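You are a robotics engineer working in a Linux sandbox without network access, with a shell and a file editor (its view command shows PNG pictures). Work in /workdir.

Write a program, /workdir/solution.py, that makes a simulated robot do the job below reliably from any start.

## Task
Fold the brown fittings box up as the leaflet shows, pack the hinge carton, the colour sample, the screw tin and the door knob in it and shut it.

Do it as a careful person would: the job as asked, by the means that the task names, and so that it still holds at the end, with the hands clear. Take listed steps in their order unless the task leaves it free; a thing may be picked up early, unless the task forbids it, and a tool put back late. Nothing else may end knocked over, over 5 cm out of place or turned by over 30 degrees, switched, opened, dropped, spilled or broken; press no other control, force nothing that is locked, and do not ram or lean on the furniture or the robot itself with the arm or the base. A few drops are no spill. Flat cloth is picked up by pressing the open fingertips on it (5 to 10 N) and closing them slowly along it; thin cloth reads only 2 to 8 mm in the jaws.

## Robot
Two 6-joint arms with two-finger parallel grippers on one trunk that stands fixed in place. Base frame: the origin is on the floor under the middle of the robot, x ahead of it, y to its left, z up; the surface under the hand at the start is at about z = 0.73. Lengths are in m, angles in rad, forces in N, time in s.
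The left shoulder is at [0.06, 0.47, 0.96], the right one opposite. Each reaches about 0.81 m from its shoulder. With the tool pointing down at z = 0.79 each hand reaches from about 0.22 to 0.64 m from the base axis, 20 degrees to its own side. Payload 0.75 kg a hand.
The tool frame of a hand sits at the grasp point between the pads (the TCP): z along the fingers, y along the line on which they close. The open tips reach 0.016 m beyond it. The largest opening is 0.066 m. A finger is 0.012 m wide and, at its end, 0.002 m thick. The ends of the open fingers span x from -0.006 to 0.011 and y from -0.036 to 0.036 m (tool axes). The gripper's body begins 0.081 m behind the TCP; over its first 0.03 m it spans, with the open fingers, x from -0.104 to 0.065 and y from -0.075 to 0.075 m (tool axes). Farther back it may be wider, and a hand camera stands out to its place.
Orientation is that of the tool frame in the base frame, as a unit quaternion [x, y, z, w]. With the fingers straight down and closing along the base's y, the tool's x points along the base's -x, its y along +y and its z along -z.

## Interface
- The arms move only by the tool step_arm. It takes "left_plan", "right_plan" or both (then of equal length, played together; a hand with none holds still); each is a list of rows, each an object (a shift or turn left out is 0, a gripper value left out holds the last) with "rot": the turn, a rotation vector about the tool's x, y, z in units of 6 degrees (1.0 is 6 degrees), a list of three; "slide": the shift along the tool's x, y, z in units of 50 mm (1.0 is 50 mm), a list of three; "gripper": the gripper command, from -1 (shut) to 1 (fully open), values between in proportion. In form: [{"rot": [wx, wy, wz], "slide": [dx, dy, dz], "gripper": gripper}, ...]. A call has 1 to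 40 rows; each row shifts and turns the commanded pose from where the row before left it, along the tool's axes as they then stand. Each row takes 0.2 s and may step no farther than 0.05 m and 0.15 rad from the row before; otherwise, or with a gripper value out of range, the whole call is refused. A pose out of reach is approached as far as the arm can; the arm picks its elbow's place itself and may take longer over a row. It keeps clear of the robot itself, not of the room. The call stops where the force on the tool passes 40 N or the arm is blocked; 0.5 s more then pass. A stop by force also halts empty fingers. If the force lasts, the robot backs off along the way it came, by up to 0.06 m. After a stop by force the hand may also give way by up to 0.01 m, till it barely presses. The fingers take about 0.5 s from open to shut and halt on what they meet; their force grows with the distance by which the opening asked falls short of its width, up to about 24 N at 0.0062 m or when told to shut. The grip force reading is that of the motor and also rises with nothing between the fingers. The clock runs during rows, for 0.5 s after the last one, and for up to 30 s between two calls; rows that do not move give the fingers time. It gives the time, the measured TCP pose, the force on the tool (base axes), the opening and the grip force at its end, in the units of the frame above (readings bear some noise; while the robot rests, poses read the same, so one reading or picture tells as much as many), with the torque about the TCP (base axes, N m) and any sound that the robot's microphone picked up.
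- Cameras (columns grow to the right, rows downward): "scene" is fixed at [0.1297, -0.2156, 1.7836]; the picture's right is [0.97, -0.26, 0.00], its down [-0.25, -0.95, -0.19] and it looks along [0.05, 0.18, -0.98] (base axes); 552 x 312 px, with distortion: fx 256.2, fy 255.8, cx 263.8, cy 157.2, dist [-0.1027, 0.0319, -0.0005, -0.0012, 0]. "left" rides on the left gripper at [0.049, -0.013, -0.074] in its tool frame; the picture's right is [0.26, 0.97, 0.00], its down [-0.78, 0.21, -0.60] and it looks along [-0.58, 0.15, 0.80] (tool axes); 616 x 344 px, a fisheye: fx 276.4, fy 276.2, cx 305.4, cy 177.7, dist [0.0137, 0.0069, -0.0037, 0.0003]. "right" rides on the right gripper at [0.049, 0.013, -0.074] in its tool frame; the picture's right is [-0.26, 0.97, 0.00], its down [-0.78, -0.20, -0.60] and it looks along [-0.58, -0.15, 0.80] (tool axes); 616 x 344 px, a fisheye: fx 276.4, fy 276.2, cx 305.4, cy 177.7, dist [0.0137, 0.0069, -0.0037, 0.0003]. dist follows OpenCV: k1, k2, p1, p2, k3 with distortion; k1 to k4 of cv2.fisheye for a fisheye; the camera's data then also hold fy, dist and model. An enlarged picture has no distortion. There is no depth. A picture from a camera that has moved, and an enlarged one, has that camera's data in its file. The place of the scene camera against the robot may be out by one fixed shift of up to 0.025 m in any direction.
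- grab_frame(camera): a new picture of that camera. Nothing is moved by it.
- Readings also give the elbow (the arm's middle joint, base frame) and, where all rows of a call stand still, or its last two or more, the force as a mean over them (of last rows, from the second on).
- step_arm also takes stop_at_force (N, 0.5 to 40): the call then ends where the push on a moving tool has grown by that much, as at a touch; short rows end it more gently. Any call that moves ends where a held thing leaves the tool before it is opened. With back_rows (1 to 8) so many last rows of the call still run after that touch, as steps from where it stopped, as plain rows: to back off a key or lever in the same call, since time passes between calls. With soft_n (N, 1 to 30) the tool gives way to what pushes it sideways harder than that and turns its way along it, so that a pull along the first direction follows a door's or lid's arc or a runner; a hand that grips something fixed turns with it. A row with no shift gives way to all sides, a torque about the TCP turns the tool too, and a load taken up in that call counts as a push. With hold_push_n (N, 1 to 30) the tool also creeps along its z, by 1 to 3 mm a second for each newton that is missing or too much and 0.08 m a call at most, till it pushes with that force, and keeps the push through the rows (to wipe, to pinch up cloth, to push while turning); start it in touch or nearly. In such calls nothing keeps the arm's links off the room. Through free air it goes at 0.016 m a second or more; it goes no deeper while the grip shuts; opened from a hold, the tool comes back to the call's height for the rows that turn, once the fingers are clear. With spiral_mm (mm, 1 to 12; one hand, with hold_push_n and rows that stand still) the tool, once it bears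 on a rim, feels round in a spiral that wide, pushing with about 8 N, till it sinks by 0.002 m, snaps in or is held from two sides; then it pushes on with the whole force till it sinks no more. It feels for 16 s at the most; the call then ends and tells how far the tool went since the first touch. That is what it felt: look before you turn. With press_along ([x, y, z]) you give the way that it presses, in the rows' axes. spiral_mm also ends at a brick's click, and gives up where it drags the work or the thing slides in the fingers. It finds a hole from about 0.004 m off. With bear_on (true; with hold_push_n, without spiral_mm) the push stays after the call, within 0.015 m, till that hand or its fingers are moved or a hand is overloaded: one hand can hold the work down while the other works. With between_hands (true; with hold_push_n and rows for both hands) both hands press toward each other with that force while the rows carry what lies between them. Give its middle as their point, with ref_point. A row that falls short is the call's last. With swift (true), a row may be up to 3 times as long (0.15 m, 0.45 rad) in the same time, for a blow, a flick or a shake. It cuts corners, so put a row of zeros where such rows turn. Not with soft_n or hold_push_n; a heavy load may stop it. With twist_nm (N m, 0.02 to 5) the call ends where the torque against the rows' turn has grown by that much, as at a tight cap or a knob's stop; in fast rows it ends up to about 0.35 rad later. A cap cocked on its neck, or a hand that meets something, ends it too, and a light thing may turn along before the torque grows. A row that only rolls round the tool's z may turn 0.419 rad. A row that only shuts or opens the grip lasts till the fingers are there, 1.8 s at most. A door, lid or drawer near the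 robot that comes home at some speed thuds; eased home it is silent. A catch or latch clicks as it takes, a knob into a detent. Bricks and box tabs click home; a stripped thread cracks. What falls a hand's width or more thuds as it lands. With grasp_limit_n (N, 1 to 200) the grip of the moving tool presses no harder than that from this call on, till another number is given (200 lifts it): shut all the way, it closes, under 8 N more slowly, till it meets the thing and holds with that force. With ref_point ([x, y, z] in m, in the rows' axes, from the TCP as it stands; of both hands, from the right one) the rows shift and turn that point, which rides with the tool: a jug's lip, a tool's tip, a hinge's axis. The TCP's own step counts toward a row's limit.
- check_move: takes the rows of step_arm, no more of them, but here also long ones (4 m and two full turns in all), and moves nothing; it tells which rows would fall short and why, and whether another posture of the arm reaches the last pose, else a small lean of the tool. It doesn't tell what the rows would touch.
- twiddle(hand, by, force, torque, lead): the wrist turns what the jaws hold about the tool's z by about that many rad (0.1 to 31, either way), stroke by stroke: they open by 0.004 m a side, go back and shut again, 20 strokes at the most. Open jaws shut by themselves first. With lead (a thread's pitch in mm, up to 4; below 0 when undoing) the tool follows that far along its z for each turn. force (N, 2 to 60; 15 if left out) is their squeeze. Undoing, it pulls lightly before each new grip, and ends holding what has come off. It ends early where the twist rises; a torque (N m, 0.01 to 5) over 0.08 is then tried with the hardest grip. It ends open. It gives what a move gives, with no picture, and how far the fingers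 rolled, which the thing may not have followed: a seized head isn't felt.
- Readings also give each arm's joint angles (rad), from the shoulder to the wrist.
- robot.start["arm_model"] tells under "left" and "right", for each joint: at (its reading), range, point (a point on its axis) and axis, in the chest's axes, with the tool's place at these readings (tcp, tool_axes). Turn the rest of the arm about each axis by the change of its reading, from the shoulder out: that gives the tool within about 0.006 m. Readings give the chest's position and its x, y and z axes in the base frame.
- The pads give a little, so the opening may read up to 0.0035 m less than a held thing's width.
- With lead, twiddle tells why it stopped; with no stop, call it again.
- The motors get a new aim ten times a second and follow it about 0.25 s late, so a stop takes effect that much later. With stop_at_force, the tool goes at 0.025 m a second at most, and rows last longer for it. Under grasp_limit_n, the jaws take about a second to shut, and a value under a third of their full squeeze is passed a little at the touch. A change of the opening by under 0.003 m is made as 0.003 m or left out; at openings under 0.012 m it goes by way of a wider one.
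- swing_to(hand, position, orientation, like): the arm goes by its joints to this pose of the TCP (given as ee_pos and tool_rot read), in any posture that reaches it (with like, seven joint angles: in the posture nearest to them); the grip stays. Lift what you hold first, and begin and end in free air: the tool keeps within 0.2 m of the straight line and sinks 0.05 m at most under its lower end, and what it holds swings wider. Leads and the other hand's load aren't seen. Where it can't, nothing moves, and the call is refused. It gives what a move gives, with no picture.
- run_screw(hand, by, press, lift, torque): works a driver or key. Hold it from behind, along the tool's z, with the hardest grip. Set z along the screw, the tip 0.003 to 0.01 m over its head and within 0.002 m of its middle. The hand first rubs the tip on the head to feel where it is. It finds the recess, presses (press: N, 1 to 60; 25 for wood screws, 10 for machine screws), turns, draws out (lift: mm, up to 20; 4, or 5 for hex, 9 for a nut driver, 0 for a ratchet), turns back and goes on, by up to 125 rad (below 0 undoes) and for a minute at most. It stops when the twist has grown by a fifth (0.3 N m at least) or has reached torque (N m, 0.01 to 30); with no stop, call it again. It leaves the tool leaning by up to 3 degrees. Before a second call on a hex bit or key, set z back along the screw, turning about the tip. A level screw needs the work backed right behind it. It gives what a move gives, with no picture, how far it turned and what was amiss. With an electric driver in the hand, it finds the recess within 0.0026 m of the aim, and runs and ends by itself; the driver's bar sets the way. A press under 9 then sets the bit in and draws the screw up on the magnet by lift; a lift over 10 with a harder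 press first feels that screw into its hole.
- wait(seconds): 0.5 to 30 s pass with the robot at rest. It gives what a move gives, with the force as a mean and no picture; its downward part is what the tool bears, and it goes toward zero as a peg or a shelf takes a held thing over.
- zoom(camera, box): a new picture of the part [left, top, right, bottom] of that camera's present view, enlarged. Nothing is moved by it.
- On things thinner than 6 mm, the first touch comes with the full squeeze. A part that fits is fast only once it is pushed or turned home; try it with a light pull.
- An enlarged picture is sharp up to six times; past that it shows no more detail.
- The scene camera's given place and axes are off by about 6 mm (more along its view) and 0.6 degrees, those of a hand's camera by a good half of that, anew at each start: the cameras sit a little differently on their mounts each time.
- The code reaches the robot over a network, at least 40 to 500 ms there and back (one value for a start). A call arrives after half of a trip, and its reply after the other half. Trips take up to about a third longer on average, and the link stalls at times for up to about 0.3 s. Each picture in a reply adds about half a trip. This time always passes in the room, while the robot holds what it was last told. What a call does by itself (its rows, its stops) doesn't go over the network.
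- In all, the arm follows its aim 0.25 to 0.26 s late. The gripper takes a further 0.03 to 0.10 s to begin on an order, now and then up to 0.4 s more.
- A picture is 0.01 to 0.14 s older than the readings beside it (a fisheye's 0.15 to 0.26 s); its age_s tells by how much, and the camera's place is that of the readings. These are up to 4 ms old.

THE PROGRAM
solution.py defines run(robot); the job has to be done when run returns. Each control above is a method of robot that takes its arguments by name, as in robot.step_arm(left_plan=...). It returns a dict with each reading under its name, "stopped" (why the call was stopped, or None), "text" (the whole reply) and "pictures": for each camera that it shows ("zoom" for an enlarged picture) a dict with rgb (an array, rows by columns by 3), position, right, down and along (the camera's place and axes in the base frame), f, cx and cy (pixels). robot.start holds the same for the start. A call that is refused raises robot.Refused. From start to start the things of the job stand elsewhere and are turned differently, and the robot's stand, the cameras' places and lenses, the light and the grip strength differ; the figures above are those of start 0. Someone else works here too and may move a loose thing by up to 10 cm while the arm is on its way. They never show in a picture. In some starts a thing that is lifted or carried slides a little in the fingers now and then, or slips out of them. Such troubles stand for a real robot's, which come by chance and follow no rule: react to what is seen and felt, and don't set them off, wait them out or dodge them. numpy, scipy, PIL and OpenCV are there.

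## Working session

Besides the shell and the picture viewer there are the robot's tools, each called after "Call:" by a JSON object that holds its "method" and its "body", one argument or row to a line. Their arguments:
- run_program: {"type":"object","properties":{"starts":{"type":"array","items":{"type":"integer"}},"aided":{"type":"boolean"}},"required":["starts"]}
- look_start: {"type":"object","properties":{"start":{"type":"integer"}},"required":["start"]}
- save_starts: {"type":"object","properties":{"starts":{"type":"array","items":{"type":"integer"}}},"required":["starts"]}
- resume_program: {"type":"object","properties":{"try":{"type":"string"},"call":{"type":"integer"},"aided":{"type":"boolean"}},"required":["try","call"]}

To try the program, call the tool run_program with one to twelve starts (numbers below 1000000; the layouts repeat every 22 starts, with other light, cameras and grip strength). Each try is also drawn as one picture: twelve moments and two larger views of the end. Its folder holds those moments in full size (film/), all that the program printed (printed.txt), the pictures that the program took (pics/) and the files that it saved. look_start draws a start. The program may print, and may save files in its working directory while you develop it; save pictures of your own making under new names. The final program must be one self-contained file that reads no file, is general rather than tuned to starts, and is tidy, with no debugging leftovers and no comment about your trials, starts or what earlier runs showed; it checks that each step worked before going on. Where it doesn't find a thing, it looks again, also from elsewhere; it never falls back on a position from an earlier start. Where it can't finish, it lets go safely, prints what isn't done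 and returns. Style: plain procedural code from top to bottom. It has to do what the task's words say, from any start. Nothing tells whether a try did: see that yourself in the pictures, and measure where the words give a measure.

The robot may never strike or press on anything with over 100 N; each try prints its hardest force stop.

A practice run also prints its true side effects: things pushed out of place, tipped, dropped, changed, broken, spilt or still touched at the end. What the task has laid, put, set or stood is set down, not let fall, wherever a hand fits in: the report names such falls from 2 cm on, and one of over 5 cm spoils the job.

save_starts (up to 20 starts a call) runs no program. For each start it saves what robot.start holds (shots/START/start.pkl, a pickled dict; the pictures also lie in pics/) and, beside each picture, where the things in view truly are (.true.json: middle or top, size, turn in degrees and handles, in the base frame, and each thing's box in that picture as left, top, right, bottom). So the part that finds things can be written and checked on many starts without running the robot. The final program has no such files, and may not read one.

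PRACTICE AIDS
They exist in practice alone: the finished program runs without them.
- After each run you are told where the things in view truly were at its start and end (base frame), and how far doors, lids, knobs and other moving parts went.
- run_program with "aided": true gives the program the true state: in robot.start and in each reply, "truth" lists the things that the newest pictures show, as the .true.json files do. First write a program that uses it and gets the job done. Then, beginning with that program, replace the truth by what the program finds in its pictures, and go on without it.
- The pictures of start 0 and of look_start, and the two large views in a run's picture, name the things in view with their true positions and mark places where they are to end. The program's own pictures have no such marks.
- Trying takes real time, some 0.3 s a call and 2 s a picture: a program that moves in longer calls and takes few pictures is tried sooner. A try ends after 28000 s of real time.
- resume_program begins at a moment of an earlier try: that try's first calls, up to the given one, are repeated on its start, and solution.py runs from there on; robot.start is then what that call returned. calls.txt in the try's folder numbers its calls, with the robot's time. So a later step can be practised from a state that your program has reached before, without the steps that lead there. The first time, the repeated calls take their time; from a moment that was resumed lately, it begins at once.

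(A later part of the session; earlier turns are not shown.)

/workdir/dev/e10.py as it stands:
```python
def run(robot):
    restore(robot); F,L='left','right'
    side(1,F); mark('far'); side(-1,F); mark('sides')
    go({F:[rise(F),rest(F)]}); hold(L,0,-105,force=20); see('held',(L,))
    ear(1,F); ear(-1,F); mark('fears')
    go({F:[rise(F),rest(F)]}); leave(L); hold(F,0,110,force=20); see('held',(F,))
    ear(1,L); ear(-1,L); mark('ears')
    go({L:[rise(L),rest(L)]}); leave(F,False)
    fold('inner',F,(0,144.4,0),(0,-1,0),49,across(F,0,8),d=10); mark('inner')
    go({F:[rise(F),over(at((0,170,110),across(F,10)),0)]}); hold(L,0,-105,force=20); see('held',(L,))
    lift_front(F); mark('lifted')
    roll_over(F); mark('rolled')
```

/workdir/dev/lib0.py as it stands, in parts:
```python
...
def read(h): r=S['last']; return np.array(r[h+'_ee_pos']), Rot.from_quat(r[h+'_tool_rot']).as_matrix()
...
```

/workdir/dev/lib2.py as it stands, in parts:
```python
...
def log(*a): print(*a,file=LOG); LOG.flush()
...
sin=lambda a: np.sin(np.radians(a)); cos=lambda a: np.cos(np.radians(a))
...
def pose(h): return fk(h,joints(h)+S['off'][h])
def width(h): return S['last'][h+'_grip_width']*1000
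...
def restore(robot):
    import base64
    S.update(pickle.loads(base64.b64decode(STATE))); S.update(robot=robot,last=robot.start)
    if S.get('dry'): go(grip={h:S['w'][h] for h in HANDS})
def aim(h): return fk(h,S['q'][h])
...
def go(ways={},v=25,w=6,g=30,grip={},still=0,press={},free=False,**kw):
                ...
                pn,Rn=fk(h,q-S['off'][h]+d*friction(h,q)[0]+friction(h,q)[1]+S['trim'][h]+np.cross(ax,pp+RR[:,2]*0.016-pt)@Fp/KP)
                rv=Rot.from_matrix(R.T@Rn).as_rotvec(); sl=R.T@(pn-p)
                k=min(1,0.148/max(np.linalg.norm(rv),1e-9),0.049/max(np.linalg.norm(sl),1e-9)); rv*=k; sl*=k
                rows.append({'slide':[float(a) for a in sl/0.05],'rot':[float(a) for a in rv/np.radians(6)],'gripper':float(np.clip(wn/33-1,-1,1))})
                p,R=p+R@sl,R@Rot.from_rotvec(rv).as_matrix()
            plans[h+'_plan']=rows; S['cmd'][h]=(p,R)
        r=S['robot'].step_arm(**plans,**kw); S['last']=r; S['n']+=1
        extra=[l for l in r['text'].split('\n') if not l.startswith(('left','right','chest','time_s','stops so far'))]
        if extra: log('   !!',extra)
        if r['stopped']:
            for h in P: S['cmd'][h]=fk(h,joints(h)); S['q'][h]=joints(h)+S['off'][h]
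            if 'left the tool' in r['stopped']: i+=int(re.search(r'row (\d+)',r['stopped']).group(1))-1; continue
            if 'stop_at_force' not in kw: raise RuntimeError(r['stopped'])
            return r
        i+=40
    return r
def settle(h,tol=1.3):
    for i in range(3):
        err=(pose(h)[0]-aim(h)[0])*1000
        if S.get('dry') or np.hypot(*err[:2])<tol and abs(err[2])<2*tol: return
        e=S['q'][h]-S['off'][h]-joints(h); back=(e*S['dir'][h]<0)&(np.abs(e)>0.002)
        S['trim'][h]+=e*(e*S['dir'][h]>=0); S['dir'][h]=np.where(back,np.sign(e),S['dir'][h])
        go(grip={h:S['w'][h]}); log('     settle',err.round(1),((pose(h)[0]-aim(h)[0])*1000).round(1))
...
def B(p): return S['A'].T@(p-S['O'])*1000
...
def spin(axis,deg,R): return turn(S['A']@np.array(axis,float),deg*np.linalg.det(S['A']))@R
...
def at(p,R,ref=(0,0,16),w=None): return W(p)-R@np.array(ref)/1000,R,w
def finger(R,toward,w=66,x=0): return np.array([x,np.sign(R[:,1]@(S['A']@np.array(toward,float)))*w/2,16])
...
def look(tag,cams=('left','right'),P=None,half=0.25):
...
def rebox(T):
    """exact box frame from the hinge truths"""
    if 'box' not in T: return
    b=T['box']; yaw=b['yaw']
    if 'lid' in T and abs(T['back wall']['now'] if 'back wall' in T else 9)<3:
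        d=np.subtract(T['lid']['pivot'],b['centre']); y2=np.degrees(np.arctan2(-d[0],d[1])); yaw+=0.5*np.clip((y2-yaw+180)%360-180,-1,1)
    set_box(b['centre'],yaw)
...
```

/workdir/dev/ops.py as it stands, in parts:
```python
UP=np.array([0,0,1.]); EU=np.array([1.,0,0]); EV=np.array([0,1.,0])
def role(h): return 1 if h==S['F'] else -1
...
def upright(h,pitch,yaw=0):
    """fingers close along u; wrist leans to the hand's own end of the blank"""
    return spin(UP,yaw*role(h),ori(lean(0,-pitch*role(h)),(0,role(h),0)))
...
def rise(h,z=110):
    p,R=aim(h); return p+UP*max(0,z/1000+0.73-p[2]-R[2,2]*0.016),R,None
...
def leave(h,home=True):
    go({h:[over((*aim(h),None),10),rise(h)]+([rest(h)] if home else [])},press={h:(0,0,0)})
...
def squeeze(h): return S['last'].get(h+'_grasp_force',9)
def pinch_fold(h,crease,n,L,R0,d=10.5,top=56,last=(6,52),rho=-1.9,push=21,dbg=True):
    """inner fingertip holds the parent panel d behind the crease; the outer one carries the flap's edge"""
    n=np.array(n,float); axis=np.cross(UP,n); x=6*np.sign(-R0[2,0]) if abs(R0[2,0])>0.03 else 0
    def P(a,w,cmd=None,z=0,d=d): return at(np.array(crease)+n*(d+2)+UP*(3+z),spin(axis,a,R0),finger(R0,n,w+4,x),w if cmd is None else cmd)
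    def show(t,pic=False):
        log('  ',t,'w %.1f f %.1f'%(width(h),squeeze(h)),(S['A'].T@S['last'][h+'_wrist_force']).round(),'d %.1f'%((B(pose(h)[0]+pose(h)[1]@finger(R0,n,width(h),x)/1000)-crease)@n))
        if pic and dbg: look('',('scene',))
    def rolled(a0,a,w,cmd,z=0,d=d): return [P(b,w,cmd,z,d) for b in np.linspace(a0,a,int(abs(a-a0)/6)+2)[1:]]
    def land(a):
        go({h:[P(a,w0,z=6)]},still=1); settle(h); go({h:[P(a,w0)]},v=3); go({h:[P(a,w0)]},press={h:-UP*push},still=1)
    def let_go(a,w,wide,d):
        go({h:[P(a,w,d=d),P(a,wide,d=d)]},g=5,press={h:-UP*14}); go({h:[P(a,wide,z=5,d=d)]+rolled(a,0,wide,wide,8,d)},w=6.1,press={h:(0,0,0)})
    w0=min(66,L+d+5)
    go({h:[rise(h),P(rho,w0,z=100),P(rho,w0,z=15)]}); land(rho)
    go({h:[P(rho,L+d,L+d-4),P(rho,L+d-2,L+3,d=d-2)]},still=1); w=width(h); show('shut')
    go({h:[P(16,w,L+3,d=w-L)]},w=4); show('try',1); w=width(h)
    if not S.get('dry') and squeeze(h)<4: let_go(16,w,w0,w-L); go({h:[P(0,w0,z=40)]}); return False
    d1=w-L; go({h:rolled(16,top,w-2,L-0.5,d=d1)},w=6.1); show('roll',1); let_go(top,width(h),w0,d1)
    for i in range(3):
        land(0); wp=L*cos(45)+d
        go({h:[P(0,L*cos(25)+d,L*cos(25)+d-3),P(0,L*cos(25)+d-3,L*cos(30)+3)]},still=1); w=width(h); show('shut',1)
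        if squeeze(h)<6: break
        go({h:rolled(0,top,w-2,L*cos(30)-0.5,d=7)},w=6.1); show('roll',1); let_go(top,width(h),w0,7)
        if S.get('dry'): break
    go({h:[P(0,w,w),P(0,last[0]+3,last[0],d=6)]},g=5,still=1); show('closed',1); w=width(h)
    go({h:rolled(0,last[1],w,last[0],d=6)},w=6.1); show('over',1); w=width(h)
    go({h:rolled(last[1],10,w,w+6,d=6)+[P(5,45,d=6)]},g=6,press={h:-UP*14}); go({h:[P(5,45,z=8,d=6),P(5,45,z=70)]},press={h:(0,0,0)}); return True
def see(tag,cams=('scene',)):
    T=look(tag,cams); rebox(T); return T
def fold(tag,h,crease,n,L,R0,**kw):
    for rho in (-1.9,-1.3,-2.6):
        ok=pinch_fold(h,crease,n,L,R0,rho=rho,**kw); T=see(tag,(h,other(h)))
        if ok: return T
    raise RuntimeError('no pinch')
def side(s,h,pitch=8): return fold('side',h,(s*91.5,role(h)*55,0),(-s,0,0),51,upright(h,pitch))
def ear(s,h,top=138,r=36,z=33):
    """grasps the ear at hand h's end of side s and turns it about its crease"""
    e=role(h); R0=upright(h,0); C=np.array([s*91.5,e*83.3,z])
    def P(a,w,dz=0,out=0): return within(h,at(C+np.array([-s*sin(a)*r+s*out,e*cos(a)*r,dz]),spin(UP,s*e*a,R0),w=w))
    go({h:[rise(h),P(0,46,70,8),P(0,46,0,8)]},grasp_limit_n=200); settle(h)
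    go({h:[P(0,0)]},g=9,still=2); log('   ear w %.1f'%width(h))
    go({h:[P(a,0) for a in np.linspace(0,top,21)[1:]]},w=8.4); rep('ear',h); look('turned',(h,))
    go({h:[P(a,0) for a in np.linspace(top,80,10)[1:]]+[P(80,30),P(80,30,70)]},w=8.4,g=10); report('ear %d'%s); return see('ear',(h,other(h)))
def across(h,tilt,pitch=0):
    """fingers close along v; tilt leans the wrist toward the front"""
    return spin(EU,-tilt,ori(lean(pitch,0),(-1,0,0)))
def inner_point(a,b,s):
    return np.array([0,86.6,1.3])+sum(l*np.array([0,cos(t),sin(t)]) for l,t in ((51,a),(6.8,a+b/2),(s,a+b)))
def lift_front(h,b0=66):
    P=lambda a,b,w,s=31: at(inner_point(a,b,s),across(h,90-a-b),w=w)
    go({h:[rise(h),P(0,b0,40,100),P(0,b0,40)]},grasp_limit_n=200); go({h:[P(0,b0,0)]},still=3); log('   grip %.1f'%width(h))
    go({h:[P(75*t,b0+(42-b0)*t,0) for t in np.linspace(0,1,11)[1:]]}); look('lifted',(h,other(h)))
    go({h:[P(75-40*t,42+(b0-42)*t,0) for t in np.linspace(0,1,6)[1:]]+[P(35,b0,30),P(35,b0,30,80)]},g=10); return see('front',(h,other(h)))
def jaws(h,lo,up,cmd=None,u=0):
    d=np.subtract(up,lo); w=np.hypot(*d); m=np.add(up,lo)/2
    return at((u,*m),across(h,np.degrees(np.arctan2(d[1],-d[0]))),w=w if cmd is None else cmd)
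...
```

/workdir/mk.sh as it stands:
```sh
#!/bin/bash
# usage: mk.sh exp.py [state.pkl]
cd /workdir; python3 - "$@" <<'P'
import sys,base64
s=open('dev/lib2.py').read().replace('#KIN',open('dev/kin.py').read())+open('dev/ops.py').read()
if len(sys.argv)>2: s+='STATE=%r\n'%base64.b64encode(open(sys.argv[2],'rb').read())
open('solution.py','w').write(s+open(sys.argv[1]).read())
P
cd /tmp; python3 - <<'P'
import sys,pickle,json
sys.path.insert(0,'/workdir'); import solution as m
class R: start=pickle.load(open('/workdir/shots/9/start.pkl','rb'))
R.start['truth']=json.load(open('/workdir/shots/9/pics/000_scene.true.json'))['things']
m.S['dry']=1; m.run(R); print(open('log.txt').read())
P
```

```bash
cd /workdir; grep -v -e settle $(ls -d runs/* | tail -1)/log.txt | cut -c1-200
```

```text
   shut w 57.8 f 12.1 [ 8. -8. 23.] d 7.2
   try w 57.0 f 9.9 [ 8. -7. 22.] d 8.5
#25  box [0.387, 0.04, 0.731] -180.0 0 ls=20.6
   roll w 48.3 f 0.1 [ 3. -6. 19.] d 8.5
#27  box [0.384, 0.042, 0.732] 180.0 0 ls=4.3
   shut w 50.5 f 9.4 [10. -7. 21.] d 4.7
#35  box [0.382, 0.047, 0.732] 180.0 0 fw=0.5 lbe=0.5 ls=4.3
   roll w 45.6 f 7.1 [ 5. -5. 20.] d 6.3
#37  box [0.38, 0.046, 0.731] -180.0 0 lbe=0.5 ls=58.3
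   shut w 47.8 f 0.3 [ 4. -5. 24.] d 9.5
#44  box [0.381, 0.051, 0.732] 179.0 0 lbe=0.5 ls=26.3
   closed w 27.5 f 32.2 [ 16. -11.  25.] d -1.0
#46  box [0.377, 0.05, 0.732] -180.0 0 lbe=0.5 ls=40.0
   !! ['stopped in row 5 (left hand): the force on the tool passed its limit at 47 N (the readings are from after the stop); the commanded pose is now the measured one']
```

```bash
cd /workdir; python3 - <<'P'
s=open('dev/ops.py').read()
i=s.index('def pinch_fold'); j=s.index('def ear(')
s=s[:i]+'''def see(tag,cams=('scene',)):
    T=look(tag,cams); rebox(T); S.setdefault('ang',{}).update({k:t['now'] for k,t in T.items() if 'now' in t}); return T
def pinch(h,crease,n,L,R0,bent,d=10.5,top=56,rho=-1.9,push=21):
    """one bite: the inner fingertip holds the parent panel d behind the crease; the outer one carries the flap's edge"""
    n=np.array(n,float); axis=np.cross(UP,n); x=6*np.sign(-R0[2,0]) if abs(R0[2,0])>0.03 else 0
    def P(a,w,cmd=None,z=0): return at(np.array(crease)+n*(d+2)+UP*(3+z),spin(axis,a,R0),finger(R0,n,w+4,x),w if cmd is None else cmd)
    def show(t): log('  ',t,'w %.1f f %.1f'%(width(h),squeeze(h)),(S['A'].T@S['last'][h+'_wrist_force']).round(),'d %.1f'%((B(pose(h)[0]+pose(h)[1]@finger(R0,n,width(h),x)/1000)-crease)@n))
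    def rolled(a0,a,w0,w1,cmd,z=0): return [P(a0+(a-a0)*t,w0+(w1-w0)*t,cmd,z) for t in np.linspace(0,1,int(abs(a-a0)/6)+2)[1:]]
    reach=L*cos(bent)+d; w0=min(66,reach+6); a=min(0,rho+bent/3)
    if np.linalg.norm(aim(h)[0]-P(a,w0)[0])>0.04: go({h:[rise(h),P(a,w0,z=100)]})
    go({h:[P(a,w0,z=15),P(a,w0,z=6)]},still=1,grasp_limit_n=9); settle(h); go({h:[P(a,w0)]},v=3); go({h:[P(a,w0)]},press={h:-UP*push},still=1)
    if bent<36:
        go({h:[P(a,reach,reach-7)]},still=3); w=width(h); show('shut')
        go({h:rolled(a,top,w,w-3,w-8)},w=6.1); show('roll'); w=width(h)
        go({h:[P(top,w),P(top,min(66,w+12))]},g=5,press={h:-UP*14}); w=S['w'][h]
        go({h:[P(top,w,z=5)]+rolled(top,0,w,w,w,8)+[P(0,66,z=20)]},w=6.1,press={h:(0,0,0)})
    else:
        go({h:[P(a,reach),P(a,d+2)]},g=4,still=1,grasp_limit_n=200); show('closed')
        go({h:rolled(0,52,d+2,d-2,d-2)},w=6.1); show('over')
        go({h:rolled(52,10,d-2,d+4,d+4)+[P(5,45)]},g=6,press={h:-UP*14}); go({h:[P(5,45,z=8),P(5,45,z=70)]},press={h:(0,0,0)})
def fold(names,h,crease,n,L,R0,**kw):
    for i in range(7):
        bent=sum(S.get('ang',{}).get(k,0) for k in names) if not S.get('dry') else (0,20,45,69)[i]
        if bent>55: return
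        pinch(h,crease,n,L,R0,bent,rho=(-1.9,-1.3,-2.6)[i%3],**kw); see(names[0],('scene',h))
    raise RuntimeError('no fold')
def side(s,h,pitch=8): return fold(['left side' if s>0 else 'right side'],h,(s*91.5,role(h)*55,0),(-s,0,0),51,upright(h,pitch))
'''+s[j:]
open('dev/ops.py','w').write(s)
P
sed -i "s/fold('inner',F/fold(['inner wall','wall top'],F/" dev/e10.py
./mk.sh dev/e10.py runs/023_start9/state_drag.pkl | grep -e jump -e Err -e File
```

```text
(no output)
```

Call:
{"method": "resume_program", "body": {
  "try": "023_start9",
  "call": 16,
  "aided": true
}}

```text
start 9: the program crashed; ended at 53 s after 15 calls; force stops 1, the hardest at 40 N; side effects: kit box is still touched; kit box left side is still touched; picture: runs/033_start9/film.png
truly, at the start (base frame, m): brown fittings box middle [0.454, 0.073, 0.731], turned -175.0 degrees; hinge carton middle [0.514, -0.366, 0.741], turned 147.0 degrees; brown fittings box inside top [0.455, 0.072, 0.733], turned -175.0 degrees; colour sample middle [0.332, -0.374, 0.739], turned 44.0 degrees; screw tin middle [0.626, 0.203, 0.74], turned -38.0 degrees; door knob middle [0.569, 0.41, 0.741], turned 113.0 degrees; brown fittings box right front ear middle [0.328, 0.175, 0.731], turned to -0.0 degrees (shut 90.0, open 0.0); brown fittings box front wall middle [0.444, 0.185, 0.731], turned to -0.0 degrees (shut 90.0, open 0.0); brown fittings box wall top middle [0.442, 0.214, 0.731], turned to -0.0 degrees (shut 90.0, open 0.0); brown fittings box inner wall middle [0.439, 0.242, 0.731], turned to -0.0 degrees (shut 90.0, open 0.0); brown fittings box right lid wing middle [0.368, -0.158, 0.731], turned to 0.0 degrees (shut 90.0, open 0.0); brown fittings box right side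 middle [0.338, 0.063, 0.731], turned to 0.0 degrees (shut 90.0, open 0.0); brown fittings box lid middle [0.474, -0.145, 0.731], turned to 0.0 degrees (shut 90.0, open 0.0); brown fittings box right back ear middle [0.348, -0.048, 0.731], turned to 0.0 degrees (shut 90.0, open 0.0); brown fittings box lid flap middle [0.483, -0.247, 0.731], turned to 0.0 degrees (shut 90.0, open 0.0); brown fittings box back wall middle [0.464, -0.038, 0.731], turned to -0.0 degrees (shut 90.0, open 0.0)
truly, at the end (base frame, m): brown fittings box middle [0.385, 0.047, 0.731], turned 179.0 degrees; hinge carton middle [0.514, -0.366, 0.741], turned 147.0 degrees; brown fittings box inside top [0.385, 0.045, 0.733], turned 179.0 degrees; colour sample middle [0.332, -0.374, 0.739], turned 44.0 degrees; screw tin middle [0.626, 0.203, 0.74], turned -38.0 degrees; door knob middle [0.569, 0.41, 0.741], turned 113.0 degrees; brown fittings box left side middle [0.487, 0.045, 0.755], turned to 65.1 degrees (shut 90.0, open 0.0); brown fittings box left front ear middle [0.489, 0.157, 0.755], turned to -0.0 degrees (shut 90.0, open 0.0); brown fittings box front wall middle [0.387, 0.159, 0.732], turned to 0.1 degrees (shut 90.0, open 0.0); brown fittings box wall top middle [0.388, 0.188, 0.732], turned to -0.1 degrees (shut 90.0, open 0.0); brown fittings box inner wall middle [0.388, 0.217, 0.732], turned to -0.0 degrees (shut 90.0, open 0.0); brown fittings box left back ear middle [0.484, -0.067, 0.755], turned to 0.7 degrees (shut 90.0, open 0.0); brown fittings box lid middle [0.38, -0.172, 0.732], turned to -0.0 degrees (shut 90.0, open 0.0); brown fittings box lid flap middle [0.378, -0.275, 0.732], turned to 0.0 degrees (shut 90.0, open 0.0); brown fittings box right lid wing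 middle [0.273, -0.173, 0.732], turned to 0.0 degrees (shut 90.0, open 0.0); brown fittings box back wall middle [0.382, -0.065, 0.732], turned to 0.0 degrees (shut 90.0, open 0.0)
truly, parts that move: brown fittings box right front ear turns from 90 (shut) to 0 (open) degrees: -0 at the start, -0 to -0 on the way, 0 at the end; brown fittings box front wall turns from 90 (shut) to 0 (open) degrees: -0 at the start, -0 to 0.1 on the way, 0.1 at the end; brown fittings box wall top turns from 90 (shut) to 0 (open) degrees: -0 at the start, -0.1 to -0 on the way, -0.1 at the end; brown fittings box inner wall turns from 90 (shut) to 0 (open) degrees: -0 at the start, -0 to -0 on the way, -0 at the end; brown fittings box right lid wing turns from 90 (shut) to 0 (open) degrees: 0 at the start, 0 to 0 on the way, 0 at the end; brown fittings box right side turns from 90 (shut) to 0 (open) degrees: 0 at the start, 0 to 0 on the way, 0 at the end; brown fittings box lid turns from 90 (shut) to 0 (open) degrees: 0 at the start, 0 to 0 on the way, -0 at the end; brown fittings box right back ear turns from 90 (shut) to 0 (open) degrees: 0 at the start, 0 to 0 on the way, 0 at the end
Traceback (most recent call last):
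  File "solution.py", line 299, in run
    side(1,F); mark('far'); side(-1,F); mark('sides')
    ~~~~^^^^^
  File "solution.py", line 267, in side
    def side(s,h,pitch=8): return fold(['left side' if s>0 else 'right side'],h,(s*91.5,role(h)*55,0),(-s,0,0),51,upright(h,pitch))
                                  ~~~~^^^^^^^^^^^^^^^^^^^^^^^^^^^^^^^^^^^^^^^^^^^^^^^^^^^^^^^^^^^^^^^^^^^^^^^^^^^^^^^^^^^^^^^^^^^^^
  File "solution.py", line 265, in fold
    pinch(h,crease,n,L,R0,bent,rho=(-1.9,-1.3,-2.6)[i%3],**kw); see(names[0],('scene',h))
    ~~~~~^^^^^^^^^^^^^^^^^^^^^^^^^^^^^^^^^^^^^^^^^^^^^^^^^^^^^
  File "solution.py", line 254, in pinch
    go({h:rolled(a,top,w,w-3,w-8)},w=6.1); show('roll'); w=width(h)
    ~~^^^^^^^^^^^^^^^^^^^^^^^^^^^^^^^^^^^
  File "solution.py", line 114, in go
    if 'stop_at_force' not in kw: raise RuntimeError(r['stopped'])
                                  ^^^^^^^^^^^^^^^^^^^^^^^^^^^^^^^^
RuntimeError: stopped in row 10 (left hand): the force on the tool passed its limit at 40 N (the readings are from after the stop); the commanded pose is now the measured one
```

```bash
cd /workdir; grep -v -e settle $(ls -d runs/* | tail -1)/log.txt | cut -c1-200
```

```text
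   shut w 60.8 f 9.2 [ 5. -4. 25.] d 9.5
   roll w 51.0 f 0.0 [ 3. -6. 17.] d 11.5
#26 left side box [0.386, 0.047, 0.732] 178.0 0 lbe=0.7 ls=7.2
   shut w 61.3 f 9.2 [ 2. -2. 27.] d 11.4
   !! ['stopped in row 10 (left hand): the force on the tool passed its limit at 40 N (the readings are from after the stop); the commanded pose is now the measured one']
```

```bash
cd /workdir; python3 - <<'P'
s=open('dev/ops.py').read()
s=s.replace("go({h:rolled(a,top,w,w-3,w-8)},w=6.1); show('roll')","go({h:rolled(a,20,w,w-1,w-8)},w=3.1); show('roll'); go({h:rolled(20,top,w-1,w-2,w-8)},w=3.1,press={h:-UP*(push-4)}); show('roll')")
s=s.replace("go({h:rolled(0,52,d+2,d-2,d-2)},w=6.1)","go({h:rolled(0,52,d+2,d-2,d-2)},w=3.1,press={h:-UP*(push-4)})")
open('dev/ops.py','w').write(s)
s=open('dev/lib2.py').read()
s=s.replace("if 'stop_at_force' not in kw: raise RuntimeError(r['stopped'])","S['stops']=S.get('stops',0)+1\n            for h in P: S['press'][h]=(0,0,0)\n            if 'stop_at_force' not in kw and S['stops']>2: raise RuntimeError(r['stopped'])")
s=s.replace("if extra: log('   !!',extra)","if extra: log('   !!',str(extra)[:110])")
open('dev/lib2.py','w').write(s)
P
./mk.sh dev/e10.py runs/023_start9/state_drag.pkl | grep -e jump -e Err -e File
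```

```text
(no output)
```

Call:
{"method": "resume_program", "body": {
  "try": "023_start9",
  "call": 16,
  "aided": true
}}

```text
start 9: the program crashed; ended at 205 s after 106 calls; force stops 0; side effects: none; picture: runs/034_start9/film.png
truly, at the start (base frame, m): brown fittings box middle [0.454, 0.073, 0.731], turned -175.0 degrees; hinge carton middle [0.514, -0.366, 0.741], turned 147.0 degrees; brown fittings box inside top [0.455, 0.072, 0.733], turned -175.0 degrees; colour sample middle [0.332, -0.374, 0.739], turned 44.0 degrees; screw tin middle [0.626, 0.203, 0.74], turned -38.0 degrees; door knob middle [0.569, 0.41, 0.741], turned 113.0 degrees; brown fittings box right front ear middle [0.328, 0.175, 0.731], turned to -0.0 degrees (shut 90.0, open 0.0); brown fittings box front wall middle [0.444, 0.185, 0.731], turned to -0.0 degrees (shut 90.0, open 0.0); brown fittings box wall top middle [0.442, 0.214, 0.731], turned to -0.0 degrees (shut 90.0, open 0.0); brown fittings box inner wall middle [0.439, 0.242, 0.731], turned to -0.0 degrees (shut 90.0, open 0.0); brown fittings box right lid wing middle [0.368, -0.158, 0.731], turned to 0.0 degrees (shut 90.0, open 0.0); brown fittings box right side middle [0.338, 0.063, 0.731], turned to 0.0 degrees (shut 90.0, open 0.0); brown fittings box lid middle [0.474, -0.145, 0.731], turned to 0.0 degrees (shut 90.0, open 0.0); brown fittings box right back ear middle [0.348, -0.048, 0.731], turned to 0.0 degrees (shut 90.0, open 0.0); brown fittings box lid flap middle [0.483, -0.247, 0.731], turned to 0.0 degrees (shut 90.0, open 0.0); brown fittings box back wall middle [0.464, -0.038, 0.731], turned to -0.0 degrees (shut 90.0, open 0.0)
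truly, at the end (base frame, m): brown fittings box middle [0.385, 0.051, 0.732], turned -176.0 degrees; hinge carton middle [0.514, -0.366, 0.741], turned 147.0 degrees; brown fittings box inside top [0.385, 0.049, 0.733], turned -176.0 degrees; colour sample middle [0.332, -0.374, 0.739], turned 44.0 degrees; screw tin middle [0.626, 0.203, 0.74], turned -38.0 degrees; door knob middle [0.569, 0.41, 0.741], turned 113.0 degrees; brown fittings box right front ear middle [0.261, 0.155, 0.732], turned to 0.1 degrees (shut 90.0, open 0.0); brown fittings box right side middle [0.268, 0.043, 0.732], turned to 0.0 degrees (shut 90.0, open 0.0); brown fittings box front wall middle [0.378, 0.163, 0.732], turned to 0.0 degrees (shut 90.0, open 0.0); brown fittings box wall top middle [0.376, 0.192, 0.732], turned to -0.0 degrees (shut 90.0, open 0.0); brown fittings box inner wall middle [0.374, 0.22, 0.732], turned to 0.0 degrees (shut 90.0, open 0.0); brown fittings box right back ear middle [0.275, -0.068, 0.732], turned to 1.2 degrees (shut 90.0, open 0.0); brown fittings box lid middle [0.399, -0.168, 0.731], turned to 0.0 degrees (shut 90.0, open 0.0); brown fittings box right lid wing middle [0.293, -0.178, 0.732], turned to 0.2 degrees (shut 90.0, open 0.0); brown fittings box lid flap middle [0.406, -0.27, 0.732], turned to 0.0 degrees (shut 90.0, open 0.0); brown fittings box back wall middle [0.392, -0.061, 0.732], turned to -0.0 degrees (shut 90.0, open 0.0)
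truly, parts that move: brown fittings box right front ear turns from 90 (shut) to 0 (open) degrees: -0 at the start, -0 to 0.2 on the way, 0.1 at the end; brown fittings box front wall turns from 90 (shut) to 0 (open) degrees: -0 at the start, -0 to 0.1 on the way, 0 at the end; brown fittings box wall top turns from 90 (shut) to 0 (open) degrees: -0 at the start, -0.1 to -0 on the way, -0 at the end; brown fittings box inner wall turns from 90 (shut) to 0 (open) degrees: -0 at the start, -0 to -0 on the way, 0 at the end; brown fittings box right lid wing turns from 90 (shut) to 0 (open) degrees: 0 at the start, 0 to 0.2 on the way, 0.2 at the end; brown fittings box right side turns from 90 (shut) to 0 (open) degrees: 0 at the start, 0 to 0.3 on the way, 0 at the end; brown fittings box lid turns from 90 (shut) to 0 (open) degrees: 0 at the start, 0 to 0 on the way, 0 at the end; brown fittings box right back ear turns from 90 (shut) to 0 (open) degrees: 0 at the start, 0 to 1.2 on the way, 1.2 at the end
Traceback (most recent call last):
  File "solution.py", line 301, in run
    side(1,F); mark('far'); side(-1,F); mark('sides')
                            ~~~~^^^^^^
  File "solution.py", line 269, in side
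    def side(s,h,pitch=8): return fold(['left side' if s>0 else 'right side'],h,(s*91.5,role(h)*55,0),(-s,0,0),51,upright(h,pitch))
                                  ~~~~^^^^^^^^^^^^^^^^^^^^^^^^^^^^^^^^^^^^^^^^^^^^^^^^^^^^^^^^^^^^^^^^^^^^^^^^^^^^^^^^^^^^^^^^^^^^^
  File "solution.py", line 268, in fold
    raise RuntimeError('no fold')
RuntimeError: no fold
```

```bash
cd /workdir; grep -v -e settle $(ls -d runs/* | tail -1)/log.txt | cut -c1-200
```

```text
   shut w 61.0 f 9.1 [ 7. -5. 26.] d 10.5
   roll w 59.4 f 8.0 [ 4. -5. 24.] d 11.4
   roll w 50.8 f 0.0 [ 3. -5. 14.] d 10.1
#27 left side box [0.383, 0.046, 0.732] 179.0 0 lbe=0.5 ls=16.7
   shut w 60.5 f 9.5 [ 1. -1. 27.] d 12.3
   roll w 57.5 f 8.8 [ 1. -1. 29.] d 12.1
   roll w 51.0 f 0.0 [ 2. -3. 15.] d 11.2
#37 left side box [0.382, 0.049, 0.732] 178.0 0 lbe=0.5 ls=38.3
   closed w 12.7 f 2.3 [ 7. -7. 20.] d 8.4
   over w 8.1 f 0.0 [ 5. -4. 13.] d 10.9
#47 left side box [0.375, 0.052, 0.732] 178.0 0 ls=67.6
MARK far call 47
   shut w 63.5 f 9.1 [-1. -0. 19.] d 12.1
   roll w 57.0 f 0.0 [-0. -2. 17.] d 10.5
   roll w 55.9 f 0.1 [-1.  0. 17.] d 11.7
#60 right side box [0.375, 0.054, 0.732] 178.0 0 rbe=1.2
   shut w 60.8 f 8.3 [-1.  3. 20.] d 8.9
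   roll w 53.7 f 0.0 [-1.  0. 18.] d 8.8
   roll w 52.7 f 0.0 [-3.  0. 17.] d 9.2
#71 right side box [0.38, 0.053, 0.732] 180.0 0 rbe=1.2
   shut w 62.4 f 7.1 [-1.  2. 22.] d 10.6
   roll w 55.9 f 0.1 [-1.  0. 20.] d 9.8
   roll w 54.8 f 0.0 [-3.  1. 17.] d 11.0
#82 right side box [0.382, 0.053, 0.732] -179.0 0 rbe=1.2
   shut w 63.5 f 9.0 [ 0. -1. 20.] d 11.3
   roll w 57.0 f 0.0 [-2.  0. 20.] d 10.9
   roll w 55.9 f 0.0 [-1. -1. 17.] d 12.0
#92 right side box [0.381, 0.053, 0.732] -179.0 0 rbe=1.2
   shut w 62.4 f 8.8 [ 0.  0. 25.] d 11.0
   roll w 55.6 f 0.1 [-1.  1. 20.] d 10.4
   roll w 54.3 f 0.1 [-4.  1. 18.] d 11.3
#102 right side box [0.381, 0.052, 0.732] -178.0 0 rbe=1.2
   shut w 61.8 f 6.8 [ 0. -2. 21.] d 10.6
   roll w 52.4 f 0.1 [ 0. -2. 18.] d 9.6
   roll w 53.2 f 0.1 [-2. -1. 15.] d 10.1
#112 right side box [0.383, 0.052, 0.732] -177.0 0 rbe=1.2
   shut w 62.4 f 8.8 [-1.  0. 25.] d 11.0
   roll w 56.4 f 0.1 [-1. -0. 18.] d 9.9
   roll w 53.7 f 0.0 [-3.  2. 16.] d 9.6
#122 right side box [0.385, 0.051, 0.732] -176.0 0 rbe=1.2
```

```bash
cd /workdir; cat > dev/e9.py <<'P'
def scan(h,s,v,trials):
    n=np.array([-s,0,0.]); axis=np.cross(UP,n); L=51; d=10.5; w0=66
    for k,(r0,pitch,yaw,f,A) in enumerate(trials):
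        R0=upright(h,pitch,yaw); x=6*np.sign(-R0[2,0]) if pitch else 0
        tip=np.array([s*91.5,v,0])+n*d+UP*3
        def P(a,w,cmd=None,z=0): return at(tip+UP*z+n*2,spin(axis,a,R0),finger(R0,n,w+4,x),w if cmd is None else cmd)
        def tz(side):
            p,R=pose(h); return B(p+R@finger(R0,n*side,width(h),x)/1000)[2]
        go({h:[rise(h,30),P(r0,w0,z=30)]}); T=see('')
        if k==0:
            Q=lambda a,z=0: P(a,w0,z=z+max(0,-66*sin(a+2.3)))
            go({h:[Q(-7,6)]}); go({h:[Q(-7)]},v=3); go({h:[Q(-7)]},press={h:-UP*21},still=2); zo=tz(-1)
            go({h:[Q(-2.3),Q(3)]},w=3,still=2); zi=tz(1); log('zo %.1f zi %.1f rho %.1f'%(zo,zi,np.degrees((zo-zi)/66)))
            go({h:[P(r0,w0,z=15)]},press={h:(0,0,0)}); T=see('')
        go({h:[P(r0,w0,z=6)]},grasp_limit_n=f); settle(h); go({h:[P(r0,w0)]},v=3); go({h:[P(r0,w0)]},press={h:n*A-UP*21},still=1)
        out=['%.1f'%tz(-1)]
        go({h:[P(r0,L+d,L+d-7)]},still=3); w=width(h); out.append('%.1f/%.1f/%.0f'%(tz(-1),w,squeeze(h)))
        for a in (1,3.5,6):
            go({h:[P(a,w,w-8)]},w=3.1); out.append('%.1f/%.0f'%(width(h),squeeze(h)))
        log('>>',r0,pitch,yaw,f,A,S['ang'].get('right side'),'|',*out)
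        go({h:[P(0,w,w-8),P(0,66),P(0,66,z=10)]},press={h:-UP*12},v=8); go({h:[P(0,66,z=20)]},press={h:(0,0,0)})
    leave(h)
def run(robot):
    restore(robot)
    scan('left',-1,55,[(-2,8,0,9,0),(-3,8,0,9,0),(-2,0,0,9,0),(-3,0,0,9,0),(-2,8,5,9,0),(-2,8,-5,9,0),(-2,8,0,9,6),(-2,8,0,5,0),(-2,8,0,14,0),(-4,8,0,9,0),(-2,0,0,9,6),(-1,0,0,9,0),(-2,15,8,9,0),(-2,15,-8,9,0)])
P
./mk.sh dev/e9.py runs/023_start9/state_drag.pkl | grep -e jump -e Err -e File
```

```text
(no output)
```

Call:
{"method": "resume_program", "body": {
  "try": "023_start9",
  "call": 16,
  "aided": true
}}

```text
start 9: the program ran to its end; ended at 214 s after 174 calls; force stops 0; side effects: none; picture: runs/035_start9/film.png
truly, at the start (base frame, m): brown fittings box middle [0.454, 0.073, 0.731], turned -175.0 degrees; hinge carton middle [0.514, -0.366, 0.741], turned 147.0 degrees; brown fittings box inside top [0.455, 0.072, 0.733], turned -175.0 degrees; colour sample middle [0.332, -0.374, 0.739], turned 44.0 degrees; screw tin middle [0.626, 0.203, 0.74], turned -38.0 degrees; door knob middle [0.569, 0.41, 0.741], turned 113.0 degrees; brown fittings box right front ear middle [0.328, 0.175, 0.731], turned to -0.0 degrees (shut 90.0, open 0.0); brown fittings box front wall middle [0.444, 0.185, 0.731], turned to -0.0 degrees (shut 90.0, open 0.0); brown fittings box wall top middle [0.442, 0.214, 0.731], turned to -0.0 degrees (shut 90.0, open 0.0); brown fittings box inner wall middle [0.439, 0.242, 0.731], turned to -0.0 degrees (shut 90.0, open 0.0); brown fittings box right lid wing middle [0.368, -0.158, 0.731], turned to 0.0 degrees (shut 90.0, open 0.0); brown fittings box right side middle [0.338, 0.063, 0.731], turned to 0.0 degrees (shut 90.0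, open 0.0); brown fittings box lid middle [0.474, -0.145, 0.731], turned to 0.0 degrees (shut 90.0, open 0.0); brown fittings box right back ear middle [0.348, -0.048, 0.731], turned to 0.0 degrees (shut 90.0, open 0.0); brown fittings box lid flap middle [0.483, -0.247, 0.731], turned to 0.0 degrees (shut 90.0, open 0.0); brown fittings box back wall middle [0.464, -0.038, 0.731], turned to -0.0 degrees (shut 90.0, open 0.0)
truly, at the end (base frame, m): brown fittings box middle [0.372, 0.078, 0.732], turned 177.0 degrees; hinge carton middle [0.514, -0.366, 0.741], turned 147.0 degrees; brown fittings box inside top [0.372, 0.076, 0.733], turned 177.0 degrees; colour sample middle [0.332, -0.374, 0.739], turned 44.0 degrees; screw tin middle [0.626, 0.203, 0.74], turned -38.0 degrees; door knob middle [0.569, 0.41, 0.741], turned 113.0 degrees; brown fittings box lid flap middle [0.354, -0.243, 0.732], turned to 0.0 degrees (shut 90.0, open 0.0); brown fittings box lid middle [0.36, -0.141, 0.731], turned to -0.0 degrees (shut 90.0, open 0.0); brown fittings box inner wall middle [0.382, 0.247, 0.732], turned to -0.0 degrees (shut 90.0, open 0.0); brown fittings box wall top middle [0.38, 0.219, 0.732], turned to -0.0 degrees (shut 90.0, open 0.0); brown fittings box right lid wing middle [0.253, -0.138, 0.732], turned to 0.0 degrees (shut 90.0, open 0.0); brown fittings box front wall middle [0.378, 0.19, 0.732], turned to 0.0 degrees (shut 90.0, open 0.0); brown fittings box left lid wing middle [0.466, -0.15, 0.732], turned to 0.0 degrees (shut 90.0, open 0.0); brown fittings box right front ear middle [0.262, 0.197, 0.732], turned to 0.1 degrees (shut 90.0, open 0.0); brown fittings box back wall middle [0.366, -0.034, 0.731], turned to -0.0 degrees (shut 90.0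, open 0.0); brown fittings box left front ear middle [0.495, 0.184, 0.732], turned to 0.0 degrees (shut 90.0, open 0.0)
truly, parts that move: brown fittings box right front ear turns from 90 (shut) to 0 (open) degrees: -0 at the start, -0 to 0.1 on the way, 0.1 at the end; brown fittings box front wall turns from 90 (shut) to 0 (open) degrees: -0 at the start, -0 to -0 on the way, 0 at the end; brown fittings box wall top turns from 90 (shut) to 0 (open) degrees: -0 at the start, -0 to -0 on the way, -0 at the end; brown fittings box inner wall turns from 90 (shut) to 0 (open) degrees: -0 at the start, -0 to -0 on the way, -0 at the end; brown fittings box right lid wing turns from 90 (shut) to 0 (open) degrees: 0 at the start, 0 to 0 on the way, 0 at the end; brown fittings box right side turns from 90 (shut) to 0 (open) degrees: 0 at the start, -0.1 to 11.6 on the way, 0 at the end; brown fittings box lid turns from 90 (shut) to 0 (open) degrees: 0 at the start, 0 to 0 on the way, -0 at the end; brown fittings box right back ear turns from 90 (shut) to 0 (open) degrees: 0 at the start, 0 to 0 on the way, 0 at the end
```

```bash
cd /workdir; R=$(ls -d runs/* | tail -1); grep -v -e settle -e '^#' $R/log.txt | cut -c1-200;  grep '^#' $R/log.txt | cut -d' ' -f4-7 | tr '\n' ' '
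```

```text
zo -4.7 zi 3.8 rho -7.4
>> -2 8 0 9 0 0.0 | 0.4 0.8/60.8/10 60.8/9 60.5/9 60.5/8
>> -3 8 0 9 0 0.0 | -0.5 -0.4/62.4/6 62.4/7 62.4/6 62.1/5
>> -2 0 0 9 0 0.0 | 0.6 0.2/63.2/9 62.9/8 62.9/7 62.6/7
>> -3 0 0 9 0 0.1 | -1.4 -1.3/62.1/6 62.1/6 61.8/9 61.6/9
>> -2 8 5 9 0 0.0 | 1.0 1.0/61.8/7 55.4/2 54.8/1 54.8/1
>> -2 8 -5 9 0 0.0 | 1.3 0.9/62.1/6 62.1/6 61.8/9 61.6/9
>> -2 8 0 9 6 0.4 | 0.4 0.6/62.1/9 62.1/9 62.1/8 61.8/8
>> -2 8 0 5 0 0.1 | 0.5 -0.0/62.9/6 62.9/7 62.9/6 62.6/6
>> -2 8 0 14 0 0.0 | 0.0 0.7/61.0/12 61.0/12 61.0/12 60.8/13
>> -4 8 0 9 0 0.1 | -1.6 -1.3/60.5/9 60.5/8 60.2/8 60.2/7
>> -2 0 0 9 6 0.0 | -0.0 0.3/62.6/8 62.4/9 62.4/8 61.0/8
>> -1 0 0 9 0 0.7 | 2.1 1.7/61.8/6 61.8/6 61.8/5 61.6/9
>> -2 15 8 9 0 0.4 | 0.9 0.7/63.7/8 60.2/6 55.9/0 55.9/1
>> -2 15 -8 9 0 0.0 | 1.1 1.0/62.6/9 62.4/9 62.4/8 62.4/8
[0.387, 0.04, 0.732] -180.0 [0.387, 0.041, 0.732] -180.0 [0.387, 0.042, 0.732] 180.0 [0.386, 0.044, 0.732] 180.0 [0.382, 0.049, 0.732] 179.0 [0.38, 0.052, 0.732] 179.0 [0.38, 0.056, 0.732] 178.0 [0.378, 0.059, 0.732] 178.0 [0.377, 0.061, 0.732] 178.0 [0.376, 0.063, 0.732] 178.0 [0.374, 0.066, 0.732] 178.0 [0.374, 0.067, 0.732] 178.0 [0.374, 0.072, 0.732] 177.0 [0.373, 0.074, 0.732] 177.0 [0.373, 0.076, 0.732] 177.0 
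```

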